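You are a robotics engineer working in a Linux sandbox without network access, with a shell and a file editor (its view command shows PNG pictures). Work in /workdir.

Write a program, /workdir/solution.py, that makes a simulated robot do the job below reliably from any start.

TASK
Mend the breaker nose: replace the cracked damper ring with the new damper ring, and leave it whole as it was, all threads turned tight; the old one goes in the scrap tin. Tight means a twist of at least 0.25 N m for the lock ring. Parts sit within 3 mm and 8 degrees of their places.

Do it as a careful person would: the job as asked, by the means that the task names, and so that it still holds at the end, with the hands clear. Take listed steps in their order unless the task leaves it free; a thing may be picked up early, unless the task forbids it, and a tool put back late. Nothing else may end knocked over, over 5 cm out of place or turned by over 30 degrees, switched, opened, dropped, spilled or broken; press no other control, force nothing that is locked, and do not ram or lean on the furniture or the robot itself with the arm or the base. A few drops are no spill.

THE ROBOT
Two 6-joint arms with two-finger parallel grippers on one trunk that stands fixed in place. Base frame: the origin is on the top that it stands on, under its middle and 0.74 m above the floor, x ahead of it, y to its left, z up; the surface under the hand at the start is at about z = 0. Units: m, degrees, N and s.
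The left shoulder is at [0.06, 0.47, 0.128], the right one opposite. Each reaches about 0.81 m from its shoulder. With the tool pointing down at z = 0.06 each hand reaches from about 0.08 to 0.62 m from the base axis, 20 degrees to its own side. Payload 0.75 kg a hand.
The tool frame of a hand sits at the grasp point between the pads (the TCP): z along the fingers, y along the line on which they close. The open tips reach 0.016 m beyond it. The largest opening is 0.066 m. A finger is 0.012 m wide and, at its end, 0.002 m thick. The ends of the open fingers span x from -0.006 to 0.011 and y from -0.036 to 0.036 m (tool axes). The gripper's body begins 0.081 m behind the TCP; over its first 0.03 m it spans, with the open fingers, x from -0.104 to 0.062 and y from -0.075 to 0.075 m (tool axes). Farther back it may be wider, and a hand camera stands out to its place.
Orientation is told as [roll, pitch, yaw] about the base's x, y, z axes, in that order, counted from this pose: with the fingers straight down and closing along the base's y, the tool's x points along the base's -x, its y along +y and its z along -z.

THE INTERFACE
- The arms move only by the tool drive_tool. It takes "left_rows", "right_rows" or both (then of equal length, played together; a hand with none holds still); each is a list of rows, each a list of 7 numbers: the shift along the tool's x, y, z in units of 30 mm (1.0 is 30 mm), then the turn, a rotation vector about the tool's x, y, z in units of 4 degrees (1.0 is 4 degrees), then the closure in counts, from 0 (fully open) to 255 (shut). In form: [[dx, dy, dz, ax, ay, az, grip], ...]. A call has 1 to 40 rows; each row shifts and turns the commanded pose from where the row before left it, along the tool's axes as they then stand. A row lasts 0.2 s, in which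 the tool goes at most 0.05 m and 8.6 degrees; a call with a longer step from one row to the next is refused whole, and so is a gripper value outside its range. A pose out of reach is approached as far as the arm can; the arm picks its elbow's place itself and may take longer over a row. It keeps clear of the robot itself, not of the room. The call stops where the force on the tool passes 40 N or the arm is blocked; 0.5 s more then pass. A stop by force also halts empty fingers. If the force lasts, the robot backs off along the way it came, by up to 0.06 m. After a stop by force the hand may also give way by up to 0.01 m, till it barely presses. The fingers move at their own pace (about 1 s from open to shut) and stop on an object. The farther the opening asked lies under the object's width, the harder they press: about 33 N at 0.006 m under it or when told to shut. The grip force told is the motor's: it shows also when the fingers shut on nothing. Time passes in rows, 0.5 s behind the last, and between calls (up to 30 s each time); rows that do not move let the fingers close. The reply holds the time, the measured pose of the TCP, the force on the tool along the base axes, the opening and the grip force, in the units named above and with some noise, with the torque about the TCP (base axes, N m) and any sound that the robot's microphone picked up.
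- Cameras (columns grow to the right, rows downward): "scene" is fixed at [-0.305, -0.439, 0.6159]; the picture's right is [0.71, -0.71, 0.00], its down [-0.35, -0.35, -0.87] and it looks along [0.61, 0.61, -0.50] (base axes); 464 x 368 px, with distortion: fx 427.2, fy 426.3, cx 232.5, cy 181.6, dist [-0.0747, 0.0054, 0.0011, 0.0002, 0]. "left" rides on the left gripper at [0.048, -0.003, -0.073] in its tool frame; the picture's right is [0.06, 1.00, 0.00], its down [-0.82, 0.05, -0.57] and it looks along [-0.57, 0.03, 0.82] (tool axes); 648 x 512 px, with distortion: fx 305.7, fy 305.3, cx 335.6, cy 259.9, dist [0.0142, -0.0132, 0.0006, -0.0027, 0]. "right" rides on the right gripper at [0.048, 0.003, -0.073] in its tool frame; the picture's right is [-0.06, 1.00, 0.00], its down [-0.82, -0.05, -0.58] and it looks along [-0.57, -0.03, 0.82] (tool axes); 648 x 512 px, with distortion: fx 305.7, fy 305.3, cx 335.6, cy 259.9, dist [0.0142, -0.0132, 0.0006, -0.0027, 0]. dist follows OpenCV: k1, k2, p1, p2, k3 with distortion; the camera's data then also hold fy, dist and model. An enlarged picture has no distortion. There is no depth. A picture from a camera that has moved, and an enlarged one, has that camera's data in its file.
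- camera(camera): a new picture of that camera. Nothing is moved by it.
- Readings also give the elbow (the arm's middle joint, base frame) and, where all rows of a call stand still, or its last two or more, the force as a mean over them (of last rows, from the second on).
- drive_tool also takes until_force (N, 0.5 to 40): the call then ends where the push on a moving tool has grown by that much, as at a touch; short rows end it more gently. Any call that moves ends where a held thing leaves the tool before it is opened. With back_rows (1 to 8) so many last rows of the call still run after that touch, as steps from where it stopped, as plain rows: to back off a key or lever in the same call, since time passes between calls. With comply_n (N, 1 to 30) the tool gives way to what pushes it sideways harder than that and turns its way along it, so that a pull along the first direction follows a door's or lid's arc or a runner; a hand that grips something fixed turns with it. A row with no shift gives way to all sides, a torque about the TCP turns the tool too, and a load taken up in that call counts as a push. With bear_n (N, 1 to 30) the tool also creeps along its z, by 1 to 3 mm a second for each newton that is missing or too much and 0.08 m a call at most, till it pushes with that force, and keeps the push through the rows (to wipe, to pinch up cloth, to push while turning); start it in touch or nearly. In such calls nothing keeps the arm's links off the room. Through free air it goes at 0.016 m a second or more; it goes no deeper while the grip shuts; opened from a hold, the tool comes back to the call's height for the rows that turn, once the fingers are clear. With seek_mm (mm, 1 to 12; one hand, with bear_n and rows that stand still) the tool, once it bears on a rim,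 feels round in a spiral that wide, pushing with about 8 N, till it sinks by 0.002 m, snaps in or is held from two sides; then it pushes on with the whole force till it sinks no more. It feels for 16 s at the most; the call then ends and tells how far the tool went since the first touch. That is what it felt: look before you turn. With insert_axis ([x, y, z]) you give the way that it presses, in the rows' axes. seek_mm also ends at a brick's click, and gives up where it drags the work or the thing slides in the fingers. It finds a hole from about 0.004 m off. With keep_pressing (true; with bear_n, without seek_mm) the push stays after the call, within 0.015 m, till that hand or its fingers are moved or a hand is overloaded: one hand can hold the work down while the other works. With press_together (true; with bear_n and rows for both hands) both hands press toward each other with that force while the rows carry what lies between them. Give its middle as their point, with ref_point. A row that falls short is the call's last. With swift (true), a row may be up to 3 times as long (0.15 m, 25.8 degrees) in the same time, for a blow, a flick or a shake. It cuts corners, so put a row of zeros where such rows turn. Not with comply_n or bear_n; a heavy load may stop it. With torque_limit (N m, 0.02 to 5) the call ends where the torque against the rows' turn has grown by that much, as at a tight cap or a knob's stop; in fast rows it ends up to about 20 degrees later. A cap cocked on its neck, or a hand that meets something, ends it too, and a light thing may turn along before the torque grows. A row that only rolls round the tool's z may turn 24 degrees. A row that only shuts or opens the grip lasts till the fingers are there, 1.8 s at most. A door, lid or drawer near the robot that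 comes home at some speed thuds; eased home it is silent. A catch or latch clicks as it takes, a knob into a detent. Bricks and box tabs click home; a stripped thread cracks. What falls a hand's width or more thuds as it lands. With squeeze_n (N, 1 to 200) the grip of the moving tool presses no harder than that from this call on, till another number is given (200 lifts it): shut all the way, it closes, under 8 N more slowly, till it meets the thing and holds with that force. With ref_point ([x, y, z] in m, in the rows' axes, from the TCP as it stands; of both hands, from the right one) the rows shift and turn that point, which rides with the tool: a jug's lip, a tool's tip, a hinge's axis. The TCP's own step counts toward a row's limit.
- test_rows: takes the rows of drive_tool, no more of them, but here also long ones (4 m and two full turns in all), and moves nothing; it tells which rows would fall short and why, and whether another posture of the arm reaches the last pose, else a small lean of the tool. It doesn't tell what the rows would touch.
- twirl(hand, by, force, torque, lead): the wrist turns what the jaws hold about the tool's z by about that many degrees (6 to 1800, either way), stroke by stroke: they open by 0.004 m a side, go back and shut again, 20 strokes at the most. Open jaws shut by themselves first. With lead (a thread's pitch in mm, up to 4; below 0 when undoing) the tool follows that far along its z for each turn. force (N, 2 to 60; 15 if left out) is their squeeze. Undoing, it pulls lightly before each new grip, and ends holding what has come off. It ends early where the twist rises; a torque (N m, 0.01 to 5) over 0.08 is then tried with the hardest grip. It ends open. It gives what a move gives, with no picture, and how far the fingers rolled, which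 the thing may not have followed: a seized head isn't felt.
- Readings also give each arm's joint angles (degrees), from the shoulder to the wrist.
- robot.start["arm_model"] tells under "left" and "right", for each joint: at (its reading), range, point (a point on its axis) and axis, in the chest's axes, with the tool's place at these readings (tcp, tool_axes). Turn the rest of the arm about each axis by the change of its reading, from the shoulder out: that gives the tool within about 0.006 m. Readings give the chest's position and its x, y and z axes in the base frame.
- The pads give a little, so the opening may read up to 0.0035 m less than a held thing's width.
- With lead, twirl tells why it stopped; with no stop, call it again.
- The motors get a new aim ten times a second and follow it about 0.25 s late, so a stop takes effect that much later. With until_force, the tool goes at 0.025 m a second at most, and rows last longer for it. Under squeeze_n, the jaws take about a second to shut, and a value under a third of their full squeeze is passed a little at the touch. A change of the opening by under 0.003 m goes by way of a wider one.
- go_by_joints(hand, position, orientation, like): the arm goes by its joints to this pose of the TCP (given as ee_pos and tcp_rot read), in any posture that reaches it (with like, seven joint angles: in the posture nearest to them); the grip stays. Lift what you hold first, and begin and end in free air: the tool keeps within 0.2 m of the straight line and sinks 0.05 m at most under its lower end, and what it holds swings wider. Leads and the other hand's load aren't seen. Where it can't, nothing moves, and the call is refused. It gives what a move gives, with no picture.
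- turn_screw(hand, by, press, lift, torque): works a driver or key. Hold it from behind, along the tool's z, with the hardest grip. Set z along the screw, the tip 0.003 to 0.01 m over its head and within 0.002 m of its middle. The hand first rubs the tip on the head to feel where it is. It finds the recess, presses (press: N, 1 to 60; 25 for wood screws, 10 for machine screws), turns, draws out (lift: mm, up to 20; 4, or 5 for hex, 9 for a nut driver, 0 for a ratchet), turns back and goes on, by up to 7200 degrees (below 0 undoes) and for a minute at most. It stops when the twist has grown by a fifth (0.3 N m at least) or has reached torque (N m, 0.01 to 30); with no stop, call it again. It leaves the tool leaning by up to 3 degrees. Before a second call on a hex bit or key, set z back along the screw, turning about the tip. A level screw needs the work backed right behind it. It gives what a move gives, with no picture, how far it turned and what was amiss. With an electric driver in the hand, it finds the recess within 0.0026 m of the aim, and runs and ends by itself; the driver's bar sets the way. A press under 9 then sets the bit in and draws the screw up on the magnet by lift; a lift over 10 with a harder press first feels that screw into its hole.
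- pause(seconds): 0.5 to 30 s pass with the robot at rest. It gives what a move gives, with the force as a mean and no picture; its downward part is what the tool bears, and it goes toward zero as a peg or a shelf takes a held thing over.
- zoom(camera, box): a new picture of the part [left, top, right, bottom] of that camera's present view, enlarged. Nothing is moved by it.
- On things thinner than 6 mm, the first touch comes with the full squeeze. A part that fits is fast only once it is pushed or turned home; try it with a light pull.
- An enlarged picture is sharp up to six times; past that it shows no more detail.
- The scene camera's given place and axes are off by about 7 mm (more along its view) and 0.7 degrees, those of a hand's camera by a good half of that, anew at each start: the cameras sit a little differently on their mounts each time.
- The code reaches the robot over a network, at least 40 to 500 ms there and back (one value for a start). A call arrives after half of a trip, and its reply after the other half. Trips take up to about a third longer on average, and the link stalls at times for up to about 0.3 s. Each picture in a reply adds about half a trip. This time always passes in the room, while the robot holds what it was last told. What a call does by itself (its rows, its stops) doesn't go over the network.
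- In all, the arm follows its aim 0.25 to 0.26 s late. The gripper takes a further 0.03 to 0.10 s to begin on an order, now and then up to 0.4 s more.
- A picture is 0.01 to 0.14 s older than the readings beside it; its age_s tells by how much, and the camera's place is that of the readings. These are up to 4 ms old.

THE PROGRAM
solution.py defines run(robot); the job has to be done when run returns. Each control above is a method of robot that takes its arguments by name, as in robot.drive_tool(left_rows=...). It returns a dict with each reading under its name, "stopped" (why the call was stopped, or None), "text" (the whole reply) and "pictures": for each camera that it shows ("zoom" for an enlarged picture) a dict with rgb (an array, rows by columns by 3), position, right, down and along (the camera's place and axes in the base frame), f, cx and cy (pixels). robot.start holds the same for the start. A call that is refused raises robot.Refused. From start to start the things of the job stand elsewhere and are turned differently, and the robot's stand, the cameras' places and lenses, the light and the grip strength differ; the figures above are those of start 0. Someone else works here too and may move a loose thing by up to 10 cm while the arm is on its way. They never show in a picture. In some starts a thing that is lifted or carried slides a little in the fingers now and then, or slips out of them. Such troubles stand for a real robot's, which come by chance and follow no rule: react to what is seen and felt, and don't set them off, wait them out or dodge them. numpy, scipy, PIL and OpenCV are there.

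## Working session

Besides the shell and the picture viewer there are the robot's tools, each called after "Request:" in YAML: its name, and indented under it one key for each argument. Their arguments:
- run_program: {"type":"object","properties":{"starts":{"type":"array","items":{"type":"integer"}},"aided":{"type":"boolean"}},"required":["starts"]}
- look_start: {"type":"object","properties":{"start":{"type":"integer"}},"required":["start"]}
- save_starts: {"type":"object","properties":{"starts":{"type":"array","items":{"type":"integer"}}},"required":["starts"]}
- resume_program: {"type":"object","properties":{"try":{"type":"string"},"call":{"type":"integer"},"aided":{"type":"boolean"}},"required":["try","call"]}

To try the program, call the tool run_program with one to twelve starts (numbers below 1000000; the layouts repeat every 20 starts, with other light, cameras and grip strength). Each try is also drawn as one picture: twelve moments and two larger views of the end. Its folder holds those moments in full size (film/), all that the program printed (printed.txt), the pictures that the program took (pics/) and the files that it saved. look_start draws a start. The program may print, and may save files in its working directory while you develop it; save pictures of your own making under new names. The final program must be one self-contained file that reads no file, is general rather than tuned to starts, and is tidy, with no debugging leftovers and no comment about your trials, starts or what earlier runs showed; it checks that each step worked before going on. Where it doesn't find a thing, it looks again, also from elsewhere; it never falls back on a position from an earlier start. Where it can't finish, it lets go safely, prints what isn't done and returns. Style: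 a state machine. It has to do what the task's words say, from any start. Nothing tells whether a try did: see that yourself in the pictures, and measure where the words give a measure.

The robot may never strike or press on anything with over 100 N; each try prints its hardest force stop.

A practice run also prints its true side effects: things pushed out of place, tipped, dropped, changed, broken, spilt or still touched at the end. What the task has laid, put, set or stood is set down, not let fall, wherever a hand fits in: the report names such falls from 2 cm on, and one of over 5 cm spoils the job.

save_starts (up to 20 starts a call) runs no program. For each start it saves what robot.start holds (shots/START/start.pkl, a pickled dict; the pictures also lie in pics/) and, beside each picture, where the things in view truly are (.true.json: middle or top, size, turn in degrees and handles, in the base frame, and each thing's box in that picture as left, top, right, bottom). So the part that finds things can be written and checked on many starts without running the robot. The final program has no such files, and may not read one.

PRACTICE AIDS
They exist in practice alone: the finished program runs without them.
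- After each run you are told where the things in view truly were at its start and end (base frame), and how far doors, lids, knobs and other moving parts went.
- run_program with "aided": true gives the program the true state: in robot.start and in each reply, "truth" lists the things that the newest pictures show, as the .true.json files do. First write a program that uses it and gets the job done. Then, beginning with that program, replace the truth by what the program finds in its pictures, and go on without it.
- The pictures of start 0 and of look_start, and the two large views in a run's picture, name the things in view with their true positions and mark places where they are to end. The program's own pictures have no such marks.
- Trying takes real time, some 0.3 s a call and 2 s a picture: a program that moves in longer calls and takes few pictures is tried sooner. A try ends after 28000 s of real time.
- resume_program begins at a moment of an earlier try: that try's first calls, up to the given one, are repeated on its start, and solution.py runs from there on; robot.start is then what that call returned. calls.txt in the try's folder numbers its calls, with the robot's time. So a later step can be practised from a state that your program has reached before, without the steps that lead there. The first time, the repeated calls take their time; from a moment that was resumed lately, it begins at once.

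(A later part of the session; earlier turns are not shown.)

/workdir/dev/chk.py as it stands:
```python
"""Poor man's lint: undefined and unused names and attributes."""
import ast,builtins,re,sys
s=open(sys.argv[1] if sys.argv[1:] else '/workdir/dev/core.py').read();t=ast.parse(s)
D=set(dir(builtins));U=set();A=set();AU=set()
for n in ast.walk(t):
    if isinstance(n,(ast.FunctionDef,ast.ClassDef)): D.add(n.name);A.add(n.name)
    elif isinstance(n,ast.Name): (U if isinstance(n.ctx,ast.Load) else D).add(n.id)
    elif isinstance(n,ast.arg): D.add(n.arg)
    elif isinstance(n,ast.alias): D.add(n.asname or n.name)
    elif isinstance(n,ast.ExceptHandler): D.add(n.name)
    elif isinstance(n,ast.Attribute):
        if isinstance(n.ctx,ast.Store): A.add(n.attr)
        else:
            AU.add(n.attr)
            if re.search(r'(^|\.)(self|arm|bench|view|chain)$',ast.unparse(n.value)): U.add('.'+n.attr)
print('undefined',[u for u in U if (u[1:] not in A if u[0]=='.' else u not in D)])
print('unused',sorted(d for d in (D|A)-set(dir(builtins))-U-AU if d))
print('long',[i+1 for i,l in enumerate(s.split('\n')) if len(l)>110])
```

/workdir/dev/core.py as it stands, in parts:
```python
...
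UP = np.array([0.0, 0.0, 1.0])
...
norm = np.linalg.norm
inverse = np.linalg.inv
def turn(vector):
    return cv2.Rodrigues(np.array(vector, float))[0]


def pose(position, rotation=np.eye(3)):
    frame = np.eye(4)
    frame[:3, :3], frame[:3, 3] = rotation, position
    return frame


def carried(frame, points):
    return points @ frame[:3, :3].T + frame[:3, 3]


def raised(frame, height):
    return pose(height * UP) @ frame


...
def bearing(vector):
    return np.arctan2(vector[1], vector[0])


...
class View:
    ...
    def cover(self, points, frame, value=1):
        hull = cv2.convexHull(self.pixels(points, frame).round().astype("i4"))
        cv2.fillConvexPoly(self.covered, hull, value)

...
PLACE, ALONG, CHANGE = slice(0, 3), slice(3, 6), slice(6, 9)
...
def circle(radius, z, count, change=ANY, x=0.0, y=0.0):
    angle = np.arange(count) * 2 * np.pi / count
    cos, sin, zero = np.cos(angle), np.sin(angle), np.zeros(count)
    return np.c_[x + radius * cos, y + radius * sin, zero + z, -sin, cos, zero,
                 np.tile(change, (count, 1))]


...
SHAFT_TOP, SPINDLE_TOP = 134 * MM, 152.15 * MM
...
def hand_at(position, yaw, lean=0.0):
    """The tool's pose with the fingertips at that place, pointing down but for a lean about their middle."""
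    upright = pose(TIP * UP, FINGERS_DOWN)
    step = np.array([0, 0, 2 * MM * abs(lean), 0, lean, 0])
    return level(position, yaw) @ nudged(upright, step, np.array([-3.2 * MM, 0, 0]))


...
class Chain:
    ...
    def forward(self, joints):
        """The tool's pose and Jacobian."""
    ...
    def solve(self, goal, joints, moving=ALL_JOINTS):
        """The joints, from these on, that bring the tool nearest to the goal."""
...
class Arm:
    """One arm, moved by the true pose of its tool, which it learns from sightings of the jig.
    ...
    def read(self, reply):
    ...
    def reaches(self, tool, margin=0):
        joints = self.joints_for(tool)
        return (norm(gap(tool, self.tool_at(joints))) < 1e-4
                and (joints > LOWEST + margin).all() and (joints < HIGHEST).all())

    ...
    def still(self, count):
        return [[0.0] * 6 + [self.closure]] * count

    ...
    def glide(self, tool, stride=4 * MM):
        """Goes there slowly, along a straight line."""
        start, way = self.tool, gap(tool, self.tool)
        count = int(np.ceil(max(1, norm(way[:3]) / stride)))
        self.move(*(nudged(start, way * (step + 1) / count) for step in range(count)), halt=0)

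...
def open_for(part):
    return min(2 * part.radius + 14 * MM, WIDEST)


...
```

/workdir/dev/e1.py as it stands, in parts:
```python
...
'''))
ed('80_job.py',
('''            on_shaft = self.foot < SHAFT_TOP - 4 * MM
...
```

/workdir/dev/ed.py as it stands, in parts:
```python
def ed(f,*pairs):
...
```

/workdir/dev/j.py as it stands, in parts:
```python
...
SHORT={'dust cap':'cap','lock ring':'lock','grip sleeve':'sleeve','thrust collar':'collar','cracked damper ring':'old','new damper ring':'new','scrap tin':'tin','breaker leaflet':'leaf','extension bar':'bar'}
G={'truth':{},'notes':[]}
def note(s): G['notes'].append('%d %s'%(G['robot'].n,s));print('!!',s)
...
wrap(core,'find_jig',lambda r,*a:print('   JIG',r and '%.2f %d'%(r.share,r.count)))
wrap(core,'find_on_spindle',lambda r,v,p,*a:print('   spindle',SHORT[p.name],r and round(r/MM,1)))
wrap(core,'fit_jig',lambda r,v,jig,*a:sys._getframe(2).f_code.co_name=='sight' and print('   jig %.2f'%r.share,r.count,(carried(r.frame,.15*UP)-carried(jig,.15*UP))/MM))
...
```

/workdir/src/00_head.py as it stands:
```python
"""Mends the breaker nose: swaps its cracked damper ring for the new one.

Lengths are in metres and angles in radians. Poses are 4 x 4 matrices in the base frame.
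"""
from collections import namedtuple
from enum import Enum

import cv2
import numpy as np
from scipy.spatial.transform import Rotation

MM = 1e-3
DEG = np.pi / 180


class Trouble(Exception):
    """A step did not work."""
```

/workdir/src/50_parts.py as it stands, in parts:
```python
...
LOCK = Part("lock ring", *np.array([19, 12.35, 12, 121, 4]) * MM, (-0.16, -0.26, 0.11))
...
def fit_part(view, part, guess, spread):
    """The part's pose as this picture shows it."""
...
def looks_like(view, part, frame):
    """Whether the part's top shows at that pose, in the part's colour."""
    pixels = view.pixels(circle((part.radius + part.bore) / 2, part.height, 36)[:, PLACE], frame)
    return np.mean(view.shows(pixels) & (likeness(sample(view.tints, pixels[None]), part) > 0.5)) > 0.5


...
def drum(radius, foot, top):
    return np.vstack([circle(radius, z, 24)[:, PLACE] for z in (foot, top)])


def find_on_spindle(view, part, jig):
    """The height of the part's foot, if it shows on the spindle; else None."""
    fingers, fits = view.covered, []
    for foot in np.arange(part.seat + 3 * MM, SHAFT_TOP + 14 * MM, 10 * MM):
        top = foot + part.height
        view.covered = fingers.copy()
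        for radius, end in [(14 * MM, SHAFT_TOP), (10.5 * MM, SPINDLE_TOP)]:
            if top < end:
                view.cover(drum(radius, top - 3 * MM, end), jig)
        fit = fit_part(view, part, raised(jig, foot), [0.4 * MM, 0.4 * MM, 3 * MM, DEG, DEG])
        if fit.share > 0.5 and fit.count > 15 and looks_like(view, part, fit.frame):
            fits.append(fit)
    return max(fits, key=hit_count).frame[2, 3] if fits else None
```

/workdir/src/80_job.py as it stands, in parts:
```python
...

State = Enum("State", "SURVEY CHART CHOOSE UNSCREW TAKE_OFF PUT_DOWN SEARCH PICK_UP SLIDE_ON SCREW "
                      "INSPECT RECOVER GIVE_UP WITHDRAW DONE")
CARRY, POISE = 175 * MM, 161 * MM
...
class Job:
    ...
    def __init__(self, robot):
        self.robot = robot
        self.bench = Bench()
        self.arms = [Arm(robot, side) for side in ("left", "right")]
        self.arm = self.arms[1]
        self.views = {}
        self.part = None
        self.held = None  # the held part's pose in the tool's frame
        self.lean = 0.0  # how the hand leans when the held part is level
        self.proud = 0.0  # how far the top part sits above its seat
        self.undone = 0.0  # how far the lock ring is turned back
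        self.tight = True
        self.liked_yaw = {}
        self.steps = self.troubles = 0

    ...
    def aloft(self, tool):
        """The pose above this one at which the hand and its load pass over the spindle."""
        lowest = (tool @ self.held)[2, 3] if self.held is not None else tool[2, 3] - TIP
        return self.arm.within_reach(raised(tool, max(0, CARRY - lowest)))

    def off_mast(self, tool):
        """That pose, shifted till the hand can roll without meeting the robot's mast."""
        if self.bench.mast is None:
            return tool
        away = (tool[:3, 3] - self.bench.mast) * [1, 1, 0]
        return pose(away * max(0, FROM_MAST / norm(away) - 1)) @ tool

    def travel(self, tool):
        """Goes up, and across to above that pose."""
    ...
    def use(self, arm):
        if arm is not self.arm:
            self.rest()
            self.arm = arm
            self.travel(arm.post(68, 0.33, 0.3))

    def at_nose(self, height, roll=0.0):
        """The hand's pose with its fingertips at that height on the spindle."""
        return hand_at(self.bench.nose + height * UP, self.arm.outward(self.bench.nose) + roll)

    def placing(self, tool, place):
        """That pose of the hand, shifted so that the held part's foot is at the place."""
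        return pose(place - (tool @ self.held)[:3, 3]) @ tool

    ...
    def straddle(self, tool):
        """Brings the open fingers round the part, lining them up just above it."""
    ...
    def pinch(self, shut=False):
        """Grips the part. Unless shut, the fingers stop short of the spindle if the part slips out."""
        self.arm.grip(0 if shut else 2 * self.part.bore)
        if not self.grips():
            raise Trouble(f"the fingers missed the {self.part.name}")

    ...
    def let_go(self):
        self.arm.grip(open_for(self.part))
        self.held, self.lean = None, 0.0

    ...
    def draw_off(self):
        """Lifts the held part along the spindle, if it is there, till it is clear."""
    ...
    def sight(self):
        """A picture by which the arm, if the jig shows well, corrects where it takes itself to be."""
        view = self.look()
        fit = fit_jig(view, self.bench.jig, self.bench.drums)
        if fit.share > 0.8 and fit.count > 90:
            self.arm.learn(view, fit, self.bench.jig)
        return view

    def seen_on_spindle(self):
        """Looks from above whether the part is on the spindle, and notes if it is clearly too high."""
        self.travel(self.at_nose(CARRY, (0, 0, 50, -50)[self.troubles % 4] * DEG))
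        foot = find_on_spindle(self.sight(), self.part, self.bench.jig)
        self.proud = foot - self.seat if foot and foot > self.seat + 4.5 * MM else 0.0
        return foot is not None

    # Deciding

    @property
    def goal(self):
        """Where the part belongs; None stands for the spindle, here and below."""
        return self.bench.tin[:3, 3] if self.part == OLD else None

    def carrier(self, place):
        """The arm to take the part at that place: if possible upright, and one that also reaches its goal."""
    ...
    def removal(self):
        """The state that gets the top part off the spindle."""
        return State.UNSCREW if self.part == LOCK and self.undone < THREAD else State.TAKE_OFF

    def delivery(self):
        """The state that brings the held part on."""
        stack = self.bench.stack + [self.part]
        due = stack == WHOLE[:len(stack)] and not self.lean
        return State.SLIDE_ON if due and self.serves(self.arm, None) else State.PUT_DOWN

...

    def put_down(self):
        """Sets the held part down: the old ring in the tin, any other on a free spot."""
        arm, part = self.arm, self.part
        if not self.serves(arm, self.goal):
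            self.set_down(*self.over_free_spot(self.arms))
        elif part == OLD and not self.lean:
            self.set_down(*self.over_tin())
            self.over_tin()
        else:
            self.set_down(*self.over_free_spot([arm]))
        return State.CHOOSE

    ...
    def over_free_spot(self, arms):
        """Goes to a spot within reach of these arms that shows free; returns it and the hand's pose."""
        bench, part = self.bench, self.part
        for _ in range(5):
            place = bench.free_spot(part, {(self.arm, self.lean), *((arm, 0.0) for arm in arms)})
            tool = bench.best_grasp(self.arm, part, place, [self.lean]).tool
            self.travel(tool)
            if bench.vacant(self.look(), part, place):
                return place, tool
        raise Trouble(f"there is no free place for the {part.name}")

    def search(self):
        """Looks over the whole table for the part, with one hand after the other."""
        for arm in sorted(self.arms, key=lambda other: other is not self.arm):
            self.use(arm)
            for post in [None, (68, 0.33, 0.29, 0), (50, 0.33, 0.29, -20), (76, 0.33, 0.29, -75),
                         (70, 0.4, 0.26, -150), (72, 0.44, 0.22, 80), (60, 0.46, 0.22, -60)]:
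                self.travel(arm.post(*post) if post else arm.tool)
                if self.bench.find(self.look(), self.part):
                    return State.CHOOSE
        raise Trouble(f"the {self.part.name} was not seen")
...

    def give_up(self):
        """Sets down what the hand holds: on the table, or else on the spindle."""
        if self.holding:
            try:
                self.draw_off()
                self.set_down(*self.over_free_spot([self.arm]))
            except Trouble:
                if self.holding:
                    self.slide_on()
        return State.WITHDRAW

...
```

```bash
cd /workdir/dev && cat > e2.py <<'E'
from ed import ed
ed('50_parts.py',
('def find_on_spindle',None,'''def find_on_spindle(view, part, jig):
    """The part's pose, if it shows on the spindle, level or else cocked; otherwise None."""
    fingers, fits = view.covered, []
    for tilts, play, least in [([0 * UP], 1, 15), (circle(19 * DEG, 0, 6)[:, PLACE], 6, 35)]:
        for foot in np.arange(part.seat + 3 * MM, SHAFT_TOP + 14 * MM, 10 * MM):
            top = foot + part.height
            view.covered = fingers.copy()
            for radius, end in [(14 * MM, SHAFT_TOP), (10.5 * MM, SPINDLE_TOP)]:
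                if top < end:
                    view.cover(drum(radius, top - 3 * MM, end), jig)
            spread = [0.4 * MM * play ** 0.5] * 2 + [3 * MM] + [play * DEG] * 2
            for tilt in tilts:
                fit = fit_part(view, part, jig @ pose(foot * UP, turn(tilt)), spread)
                plain = fit.share > 0.85 and fit.count > 55 and foot > part.seat + 12 * MM
                if plain or fit.share > 0.5 and fit.count > least and looks_like(view, part, fit.frame):
                    fits.append(fit)
        if fits:
            return max(fits, key=hit_count).frame
    return None
'''))
ed('80_job.py',
('''UNSCREW TAKE_OFF PUT_DOWN SEARCH PICK_UP SLIDE_ON SCREW "
                      "INSPECT''','''UNSCREW TAKE_OFF UNHOOK PUT_DOWN SEARCH PICK_UP SLIDE_ON "
                      "SCREW INSPECT'''),
('''        self.undone = 0.0  #''','''        self.cocked = None  # the top part's pose, if it hangs askew
        self.undone = 0.0  #'''),
('    def seen_on_spindle','    # Deciding','''    def seen_on_spindle(self):
        """Looks from above whether the part is on the spindle, and notes if it is too high or askew."""
        self.travel(self.at_nose(CARRY, (0, 0, 50, -50)[self.troubles % 4] * DEG))
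        frame = find_on_spindle(self.sight(), self.part, self.bench.jig)
        self.proud, self.cocked = 0.0, None
        if frame is not None and frame[2, 3] > self.seat + 4.5 * MM:
            self.proud = frame[2, 3] - self.seat
            self.cocked = frame if frame[2, 2] < np.cos(8 * DEG) else None
        return frame is not None

'''),
('''        return State.UNSCREW if self.part == LOCK and''','''        if self.cocked is not None:
            return State.UNHOOK
        return State.UNSCREW if self.part == LOCK and'''),
('''    def put_down(self):''','''    def unhook(self):
        """Takes off a part that hangs askew: grips it as squarely as the arm can, and rights it."""
        arm, part, nose = self.arm, self.part, self.bench.nose
        frame, self.cocked, self.proud = self.cocked, None, 0.0
        tilt = np.arccos(frame[2, 2])
        for share, sense in product((1, 0.5, 0), (1, -1)):
            tool = hand_at(carried(frame, part.pinch * UP), bearing(sense * frame[:, 2]), share * sense * tilt)
            if arm.reaches(raised(tool, 25 * MM)):
                break
        arm.spread(open_for(part))
        self.travel(hand_at(nose, bearing(sense * frame[:, 2])))
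        self.sight()
        self.straddle(tool)
        self.pinch()
        self.held, self.lean = inverse(arm.tool) @ frame, (share - 1) * sense * tilt
        self.bench.stack.pop()
        arm.glide(self.placing(hand_at(nose, arm.yaw), nose + self.foot * UP))
        self.draw_off()
        return self.delivery()

    def put_down(self):'''),
('''        if self.bench.mast is None:
            return State.SURVEY''','    def give_up','''        bench, part = self.bench, self.part
        if bench.mast is None:
            return State.SURVEY
        if self.holding:
            self.draw_off()
            return State.PUT_DOWN
        self.let_go()
        self.arm.glide(self.aloft(self.arm.tool), 10 * MM)
        if part in bench.loose:
            return State.CHOOSE
        self.use(self.carrier(None))
        seen, fallen = self.seen_on_spindle(), part not in bench.stack
        bench.stack = [other for other in bench.stack if other != part] + [part] * seen
        if not seen:
            return State.SEARCH
        return self.removal() if fallen or self.proud else State.CHOOSE

'''))
ed('00_head.py',('from enum import Enum\n','from enum import Enum\nfrom itertools import product\n'))
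E
python3 e2.py; cat ed.py; sed -i "s/print('   spindle',SHORT\[p.name\],r and round(r\/MM,1))/print('   spindle',SHORT[p.name],None if r is None else '%.1f tilt %.0f'%(r[2,3]\/MM,np.arccos(min(1,r[2,2]))\/DEG))/" j.py
cat > x_slip.py <<'E'
# experiment: makes parts slip
PLAN=eval(open('/workdir/dev/slip.txt').read())
plain_drive=core.Arm.drive
def step_of(row): return pose(np.array(row[:3])*.03,turn(np.array(row[3:6])*4*DEG))
def slipping_drive(a,rows,**k):
    job=G['job']
    if 'rng' not in G:
        s=G['robot'].start;G['rng']=np.random.default_rng(int(abs(s['right_force'][0]*1e4+s['right_ee_pos'][0]*1e6))+PLAN['seed']);G['left']=PLAN['most'];G['way']=None
    if job.held is None or a.squeeze<8: G['way']=None;return plain_drive(a,rows,**k)
    if G['way'] is None:
        table=job.foot<.03
        G['way']=G['rng'].uniform(*PLAN['table' if table else 'spindle'])*MM if G['left'] and G['rng'].random()<PLAN['chance'][int(table)] else 9
    for i,row in enumerate(rows):
        G['way']-=norm(row[:3])*.03
        if G['way']<0:
            T=a.chain.forward(a.aim)[0]
            for r in rows[:i:-1]: T=T@inverse(step_of(r));a.aim=a.chain.solve(T,a.aim)
            G['left']-=1;G['way']=9
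            plain_drive(a,rows[:i+1]+[[0.]*6+[max(0,a.closure-30)]]*2+a.still(3));note('INJECT %s at %s'%(SHORT[job.part.name],((a.tool@job.held)[:3,3]-job.bench.nose).round(3)/MM))
            a.reply['stopped']='slip';return False
    return plain_drive(a,rows,**k)
core.Arm.drive=slipping_drive
E
echo "dict(seed=1,most=5,table=(30,120),spindle=(15,95),chance=(.35,.45))" > slip.txt; cd ..; python3 dev/build.py dev/j.py dev/x_slip.py; python3 dev/chk.py
```

```text
def ed(f,*pairs):
    f='/workdir/src/'+f;s=open(f).read()
    for p in pairs:
        if len(p)==2:
            assert s.count(p[0])==1,(s.count(p[0]),p[0]);s=s.replace(*p)
        else:
            i=s.index(p[0]);j=s.index(p[1],i+1) if p[1] else len(s);s=s[:i]+p[2]+s[j:]
    open(f,'w').write(s)
undefined []
unused ['_', '__init__', 'choose', 'give_up', 'inspect', 'pick_up', 'put_down', 'recover', 'screw', 'search', 'survey', 'take_off', 'unhook', 'unscrew', 'withdraw']
long [516, 674, 996, 1371]
```

```bash
cd /workdir && cat solution.py && tail -5 dev/exp.py && cat dev/slip.txt && grep -n "def unhook" -A 20 dev/core.py && ls runs | tail -3
```

```text
import sys; sys.path.insert(0,'/workdir/dev')
import exp
def run(robot):
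    out=sys.stdout; sys.stdout=open('log.txt','w',buffering=1)
    try: r=exp.run(robot)
    finally: sys.stdout=out
    print(r)
            G['left']-=1;G['way']=9
            plain_drive(a,rows[:i+1]+[[0.]*6+[max(0,a.closure-30)]]*2+a.still(3));note('INJECT %s at %s'%(SHORT[job.part.name],((a.tool@job.held)[:3,3]-job.bench.nose).round(3)/MM))
            a.reply['stopped']='slip';return False
    return plain_drive(a,rows,**k)
core.Arm.drive=slipping_drive
dict(seed=1,most=5,table=(30,120),spindle=(15,95),chance=(.35,.45))
1365:    def unhook(self):
1366-        """Takes off a part that hangs askew: grips it as squarely as the arm can, and rights it."""
1367-        arm, part, nose = self.arm, self.part, self.bench.nose
1368-        frame, self.cocked, self.proud = self.cocked, None, 0.0
1369-        tilt = np.arccos(frame[2, 2])
1370-        for share, sense in product((1, 0.5, 0), (1, -1)):
1371-            tool = hand_at(carried(frame, part.pinch * UP), bearing(sense * frame[:, 2]), share * sense * tilt)
1372-            if arm.reaches(raised(tool, 25 * MM)):
1373-                break
1374-        arm.spread(open_for(part))
1375-        self.travel(hand_at(nose, bearing(sense * frame[:, 2])))
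1376-        self.sight()
1377-        self.straddle(tool)
1378-        self.pinch()
1379-        self.held, self.lean = inverse(arm.tool) @ frame, (share - 1) * sense * tilt
1380-        self.bench.stack.pop()
1381-        arm.glide(self.placing(hand_at(nose, arm.yaw), nose + self.foot * UP))
1382-        self.draw_off()
1383-        return self.delivery()
1384-
1385-    def put_down(self):
021_start136
021_start137
021_start138
```

Request:
run_program:
  starts: [140,141,142,143,145,147,150,154]
  aided: true

```text
start 140: the program ran to its end; ended at 594 s after 319 calls; force stops 0; side effects: none; picture: runs/022_start140/film.png
truly, at the start (base frame, m): new damper ring middle [0.289, 0.136, 0.007], turned 169.0 degrees; grip sleeve middle [0.285, 0.04, 0.105], turned -90.0 degrees; lock ring middle [0.285, 0.04, 0.127], turned -90.0 degrees; dust cap middle [0.285, 0.04, 0.145], turned -90.0 degrees; cracked damper ring middle [0.285, 0.04, 0.073], turned -90.0 degrees; scrap tin top [0.175, -0.059, 0.004], turned -86.0 degrees; scrap tin middle [0.175, -0.059, 0.018], turned -86.0 degrees; breaker leaflet middle [0.532, 0.169, 0.133], turned -88.0 degrees
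truly, at the end (base frame, m): new damper ring middle [0.285, 0.04, 0.073], turned 50.0 degrees; thrust collar middle [0.285, 0.04, 0.084], turned -89.0 degrees; grip sleeve middle [0.285, 0.04, 0.105], turned -90.0 degrees; lock ring middle [0.285, 0.04, 0.127], turned 11.0 degrees; dust cap middle [0.285, 0.04, 0.145], turned -91.0 degrees; cracked damper ring middle [0.176, -0.06, 0.011], turned -53.0 degrees; scrap tin top [0.175, -0.059, 0.004], turned -86.0 degrees; breaker leaflet middle [0.532, 0.169, 0.133], turned -88.0 degrees; demolition breaker middle [0.539, -0.374, 0.04], turned -90.0 degrees
calls 319 t 594 real 549 ['81 INJECT lock at [  0.  -1. 170.]', '81 lock TAKE_OFF: the left arm was stopped: slip', '280 INJECT cap at [-110.   32.   45.]', '280 cap PICK_UP: the left arm was stopped: slip']

start 141: the program ran to its end; ended at 676 s after 367 calls; force stops 0; side effects: none; picture: runs/022_start141/film.png
truly, at the start (base frame, m): new damper ring middle [0.219, 0.215, 0.007], turned -90.0 degrees; thrust collar middle [0.235, -0.01, 0.084], turned -90.0 degrees; grip sleeve middle [0.235, -0.01, 0.105], turned -90.0 degrees; lock ring middle [0.235, -0.01, 0.127], turned -90.0 degrees; dust cap middle [0.235, -0.01, 0.145], turned -90.0 degrees; cracked damper ring middle [0.235, -0.01, 0.073], turned -90.0 degrees; scrap tin top [0.142, -0.137, 0.004], turned -94.0 degrees; breaker leaflet middle [0.487, 0.076, 0.133], turned -87.0 degrees; scrap tin middle [0.142, -0.137, 0.018], turned -94.0 degrees
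truly, at the end (base frame, m): new damper ring middle [0.235, -0.01, 0.073], turned -102.0 degrees; thrust collar middle [0.235, -0.01, 0.084], turned 130.0 degrees; grip sleeve middle [0.235, -0.01, 0.105], turned -90.0 degrees; lock ring middle [0.235, -0.01, 0.127], turned 19.0 degrees; dust cap middle [0.235, -0.01, 0.145], turned -90.0 degrees; cracked damper ring middle [0.143, -0.137, 0.011], turned -163.0 degrees; scrap tin top [0.142, -0.137, 0.004], turned -94.0 degrees; demolition breaker middle [0.489, -0.424, 0.04], turned -90.0 degrees; breaker leaflet middle [0.487, 0.076, 0.133], turned -87.0 degrees; scrap tin middle [0.142, -0.137, 0.018], turned -94.0 degrees
calls 367 t 676 real 608 ['102 INJECT sleeve at [ -1.  -0. 156.]', '102 sleeve TAKE_OFF: the right arm was stopped: slip', '120 INJECT collar at [ -1.  -1. 126.]', '120 collar TAKE_OFF: the right arm was stopped: slip', '183 INJECT collar at [-98.  74.  64.]', '183 collar SLIDE_ON: the left arm was stopped: slip', '251 INJECT lock at [  15. -163.   28.]', '251 lock PICK_UP: the right arm was stopped: slip', '269 INJECT lock at [  10. -166.   74.]', '269 lock SLIDE_ON: the right arm was stopped: slip']

start 142: the program ran to its end; ended at 1076 s after 578 calls; force stops 0; side effects: none; picture: runs/022_start142/film.png
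truly, at the start (base frame, m): new damper ring middle [0.277, 0.255, 0.007], turned -21.0 degrees; thrust collar middle [0.235, 0.04, 0.084], turned -90.0 degrees; grip sleeve middle [0.235, 0.04, 0.105], turned -90.0 degrees; lock ring middle [0.235, 0.04, 0.127], turned -90.0 degrees; dust cap middle [0.235, 0.04, 0.145], turned -90.0 degrees; cracked damper ring middle [0.235, 0.04, 0.073], turned -90.0 degrees; scrap tin top [0.151, -0.134, 0.004], turned -91.0 degrees; breaker leaflet middle [0.469, 0.06, 0.133], turned -91.0 degrees; demolition breaker middle [0.489, -0.374, 0.04], turned -90.0 degrees
truly, at the end (base frame, m): new damper ring middle [0.235, 0.04, 0.073], turned -24.0 degrees; thrust collar middle [0.235, 0.04, 0.085], turned -45.0 degrees; grip sleeve middle [0.235, 0.04, 0.105], turned -90.0 degrees; lock ring middle [0.603, 0.588, 0.019], turned -129.0 degrees; dust cap middle [0.289, 0.141, 0.011], turned 34.0 degrees; cracked damper ring middle [0.152, -0.137, 0.011], turned -157.0 degrees; scrap tin top [0.152, -0.132, 0.004], turned -91.0 degrees; demolition breaker middle [0.489, -0.374, 0.04], turned -90.0 degrees; breaker leaflet middle [0.469, 0.06, 0.133], turned -91.0 degrees; scrap tin middle [0.152, -0.132, 0.018], turned -91.0 degrees
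calls 578 t 1076 real 916 ['41 INJECT cap at [ 29.  44. 168.]', '41 cap PUT_DOWN: the left arm was stopped: slip', '106 INJECT sleeve at [ -0.  -1. 157.]', '106 sleeve TAKE_OFF: the left arm was stopped: slip', '129 heard: thud', '129 collar e held thing left the tool; the commanded pose is now the measured one', '151 INJECT old at [  0.   2. 143.]', '151 old TAKE_OFF: the right arm was stopped: slip', '199 INJECT collar at [-143.  122.   96.]', '199 collar SLIDE_ON: the left arm was stopped: slip', '220 INJECT collar at [ 63. 175.  68.]', '220 collar SLIDE_ON: the left arm was stopped: slip', '286 heard: thud', '286 lock e held thing left the tool; the commanded pose is now the measured one', '319 lock SEARCH: the lock ring was not seen', '356 lock SEARCH: the lock ring was not seen', '393 lock SEARCH: the lock ring was not seen', '429 lock SEARCH: the lock ring was not seen', '465 lock SEARCH: the lock ring was not seen', '502 lock SEARCH: the lock ring was not seen', '538 lock SEARCH: the lock ring was not seen', '575 lock SEARCH: the lock ring was not seen']

start 143: the program ran to its end; ended at 692 s after 350 calls; force stops 0; side effects: none; picture: runs/022_start143/film.png
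truly, at the start (base frame, m): new damper ring middle [0.32, 0.098, 0.007], turned 147.0 degrees; thrust collar middle [0.235, -0.01, 0.084], turned -90.0 degrees; grip sleeve middle [0.235, -0.01, 0.105], turned -90.0 degrees; lock ring middle [0.235, -0.01, 0.127], turned -90.0 degrees; dust cap middle [0.235, -0.01, 0.145], turned -90.0 degrees; cracked damper ring middle [0.235, -0.01, 0.073], turned -90.0 degrees; scrap tin top [0.227, -0.168, 0.004], turned -110.0 degrees; scrap tin middle [0.227, -0.168, 0.018], turned -110.0 degrees; breaker leaflet middle [0.493, 0.121, 0.133], turned -92.0 degrees
truly, at the end (base frame, m): new damper ring middle [0.235, -0.01, 0.073], turned 152.0 degrees; thrust collar middle [0.235, -0.01, 0.084], turned 120.0 degrees; grip sleeve middle [0.235, -0.01, 0.105], turned -90.0 degrees; lock ring middle [0.235, -0.01, 0.127], turned 18.0 degrees; dust cap middle [0.235, -0.01, 0.145], turned -90.0 degrees; cracked damper ring middle [0.225, -0.167, 0.011], turned -178.0 degrees; scrap tin top [0.227, -0.168, 0.004], turned -110.0 degrees; demolition breaker middle [0.489, -0.424, 0.04], turned -90.0 degrees; breaker leaflet middle [0.493, 0.121, 0.133], turned -92.0 degrees; scrap tin middle [0.227, -0.168, 0.018], turned -110.0 degrees
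calls 350 t 692 real 597 ['162 INJECT new at [ 86. 109.  90.]', '162 new SLIDE_ON: the left arm was stopped: slip', '201 INJECT collar at [-94.  80.  65.]', '201 collar SLIDE_ON: the left arm was stopped: slip']

start 145: the program ran to its end; ended at 727 s after 368 calls; force stops 0; side effects: none; picture: runs/022_start145/film.png
truly, at the start (base frame, m): new damper ring middle [0.315, 0.137, 0.007], turned 164.0 degrees; grip sleeve middle [0.285, 0.04, 0.105], turned -90.0 degrees; lock ring middle [0.285, 0.04, 0.127], turned -90.0 degrees; dust cap middle [0.285, 0.04, 0.145], turned -90.0 degrees; cracked damper ring middle [0.285, 0.04, 0.073], turned -90.0 degrees; scrap tin top [0.3, -0.105, 0.004], turned -92.0 degrees; scrap tin middle [0.3, -0.105, 0.018], turned -92.0 degrees; breaker leaflet middle [0.55, 0.097, 0.133], turned -87.0 degrees
truly, at the end (base frame, m): new damper ring middle [0.285, 0.04, 0.073], turned 34.0 degrees; thrust collar middle [0.285, 0.04, 0.084], turned -90.0 degrees; grip sleeve middle [0.285, 0.04, 0.105], turned -90.0 degrees; lock ring middle [0.285, 0.04, 0.127], turned -7.0 degrees; dust cap middle [0.285, 0.04, 0.145], turned -91.0 degrees; cracked damper ring middle [0.299, -0.104, 0.011], turned -31.0 degrees; scrap tin top [0.301, -0.104, 0.004], turned -92.0 degrees; demolition breaker middle [0.539, -0.374, 0.04], turned -90.0 degrees; breaker leaflet middle [0.55, 0.097, 0.133], turned -87.0 degrees; scrap tin middle [0.301, -0.104, 0.018], turned -92.0 degrees
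calls 368 t 727 real 623 ['40 INJECT cap at [-50.  16. 170.]', '40 cap PUT_DOWN: the left arm was stopped: slip', '142 INJECT old at [-0.  1. 93.]', '142 old TAKE_OFF: the left arm was stopped: slip', '232 INJECT sleeve at [-104.  -38.   86.]', '232 sleeve SLIDE_ON: the left arm was stopped: slip', '331 INJECT cap at [-108.   47.   97.]', '331 cap SLIDE_ON: the left arm was stopped: slip']

start 147: the program ran to its end; ended at 823 s after 446 calls; force stops 0; side effects: none; picture: runs/022_start147/film.png
truly, at the start (base frame, m): new damper ring middle [0.095, 0.196, 0.007], turned -4.0 degrees; grip sleeve middle [0.185, -0.01, 0.105], turned -90.0 degrees; lock ring middle [0.185, -0.01, 0.127], turned -90.0 degrees; dust cap middle [0.185, -0.01, 0.145], turned -90.0 degrees; cracked damper ring middle [0.185, -0.01, 0.073], turned -90.0 degrees; scrap tin top [0.165, -0.257, 0.004], turned -96.0 degrees; breaker leaflet middle [0.363, 0.087, 0.133], turned -80.0 degrees; scrap tin middle [0.165, -0.257, 0.018], turned -96.0 degrees; demolition breaker middle [0.439, -0.424, 0.04], turned -90.0 degrees
truly, at the end (base frame, m): new damper ring middle [0.185, -0.01, 0.073], turned -18.0 degrees; thrust collar middle [0.185, -0.01, 0.084], turned -91.0 degrees; grip sleeve middle [0.185, -0.01, 0.105], turned -90.0 degrees; lock ring middle [0.185, -0.01, 0.127], turned -3.0 degrees; dust cap middle [0.185, -0.01, 0.145], turned -92.0 degrees; cracked damper ring middle [0.167, -0.256, 0.011], turned -141.0 degrees; scrap tin top [0.165, -0.257, 0.004], turned -96.0 degrees; demolition breaker middle [0.439, -0.424, 0.04], turned -90.0 degrees; breaker leaflet middle [0.363, 0.087, 0.133], turned -80.0 degrees; scrap tin middle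 [0.165, -0.257, 0.018], turned -96.0 degrees
calls 446 t 823 real 731 ['206 new DE_ON: the new damper ring stops short of its seat and is gripped anew', '245 INJECT collar at [  98. -175.   47.]', '245 collar PICK_UP: the right arm was stopped: slip', '262 INJECT collar at [  93. -173.   93.]', '262 collar SLIDE_ON: the right arm was stopped: slip', '280 INJECT collar at [  93. -173.   92.]', '280 collar SLIDE_ON: the right arm was stopped: slip', '297 INJECT collar at [  94. -173.   64.]', '297 collar SLIDE_ON: the right arm was stopped: slip', '357 INJECT lock at [ -27. -118.   27.]', '357 lock PICK_UP: the right arm was stopped: slip']

start 150: the program ran to its end; ended at 821 s after 412 calls; force stops 0; side effects: none; picture: runs/022_start150/film.png
truly, at the start (base frame, m): new damper ring middle [0.326, 0.128, 0.007], turned 85.0 degrees; grip sleeve middle [0.335, -0.01, 0.105], turned -90.0 degrees; lock ring middle [0.335, -0.01, 0.127], turned -90.0 degrees; dust cap middle [0.335, -0.01, 0.145], turned -90.0 degrees; cracked damper ring middle [0.335, -0.01, 0.073], turned -90.0 degrees; scrap tin top [0.444, -0.183, 0.004], turned -61.0 degrees; breaker leaflet middle [0.502, 0.149, 0.133], turned -90.0 degrees; scrap tin middle [0.444, -0.183, 0.018], turned -61.0 degrees; extension bar middle [0.035, 0.29, 0.009], turned -94.0 degrees
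truly, at the end (base frame, m): new damper ring middle [0.335, -0.01, 0.073], turned -133.0 degrees; thrust collar middle [0.335, -0.01, 0.084], turned -96.0 degrees; grip sleeve middle [0.335, -0.01, 0.105], turned -124.0 degrees; lock ring middle [0.335, -0.01, 0.127], turned -97.0 degrees; dust cap middle [0.335, -0.01, 0.145], turned -89.0 degrees; cracked damper ring middle [0.445, -0.178, 0.011], turned -122.0 degrees; scrap tin top [0.446, -0.182, 0.004], turned -61.0 degrees; breaker leaflet middle [0.502, 0.149, 0.133], turned -90.0 degrees; scrap tin middle [0.446, -0.182, 0.018], turned -61.0 degrees; demolition breaker middle [0.589, -0.424, 0.04], turned -90.0 degrees
calls 412 t 821 real 705 ['42 INJECT cap at [ -0.  -0. 166.]', '42 cap TAKE_OFF: the right arm was stopped: slip', '126 heard: thud', '126 collar e held thing left the tool; the commanded pose is now the measured one', '167 INJECT new at [-15. 140.  92.]', '167 new PUT_DOWN: the left arm was stopped: slip', '229 INJECT collar at [-177.  -61.   60.]', '229 collar SLIDE_ON: the right arm was stopped: slip', '248 INJECT collar at [-175.  -61.   62.]', '248 collar SLIDE_ON: the right arm was stopped: slip', '308 INJECT lock at [ -35. -116.   51.]', '308 lock PICK_UP: the right arm was stopped: slip']

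start 154: the program ran to its end; ended at 727 s after 398 calls; force stops 0; side effects: none; picture: runs/022_start154/film.png
truly, at the start (base frame, m): new damper ring middle [0.247, -0.048, 0.007], turned -84.0 degrees; grip sleeve middle [0.185, 0.04, 0.105], turned -90.0 degrees; lock ring middle [0.185, 0.04, 0.127], turned -90.0 degrees; dust cap middle [0.185, 0.04, 0.145], turned -90.0 degrees; cracked damper ring middle [0.185, 0.04, 0.073], turned -90.0 degrees; scrap tin top [0.136, -0.202, 0.004], turned -61.0 degrees; breaker leaflet middle [0.428, 0.077, 0.133], turned -82.0 degrees; scrap tin middle [0.136, -0.202, 0.018], turned -61.0 degrees; demolition breaker middle [0.439, -0.374, 0.04], turned -90.0 degrees
truly, at the end (base frame, m): new damper ring middle [0.185, 0.04, 0.073], turned 56.0 degrees; grip sleeve middle [0.185, 0.04, 0.105], turned -90.0 degrees; lock ring middle [0.185, 0.04, 0.127], turned -3.0 degrees; dust cap middle [0.185, 0.04, 0.145], turned -90.0 degrees; cracked damper ring middle [0.138, -0.205, 0.011], turned -132.0 degrees; scrap tin top [0.136, -0.202, 0.004], turned -61.0 degrees; demolition breaker middle [0.439, -0.374, 0.04], turned -90.0 degrees; breaker leaflet middle [0.428, 0.077, 0.133], turned -82.0 degrees; scrap tin middle [0.136, -0.202, 0.018], turned -61.0 degrees
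calls 398 t 726 real 633 ['146 INJECT old at [-0. -0. 89.]', '146 old TAKE_OFF: the right arm was stopped: slip', '192 INJECT collar at [ -59. -108.   66.]', '192 collar SLIDE_ON: the right arm was stopped: slip', '213 INJECT collar at [  23. -116.   95.]', '213 collar SLIDE_ON: the right arm was stopped: slip', '285 INJECT lock at [-101.   69.   38.]', '285 lock PICK_UP: the left arm was stopped: slip', '363 INJECT cap at [  5. 113.  40.]', '363 cap PICK_UP: the left arm was stopped: slip']
```

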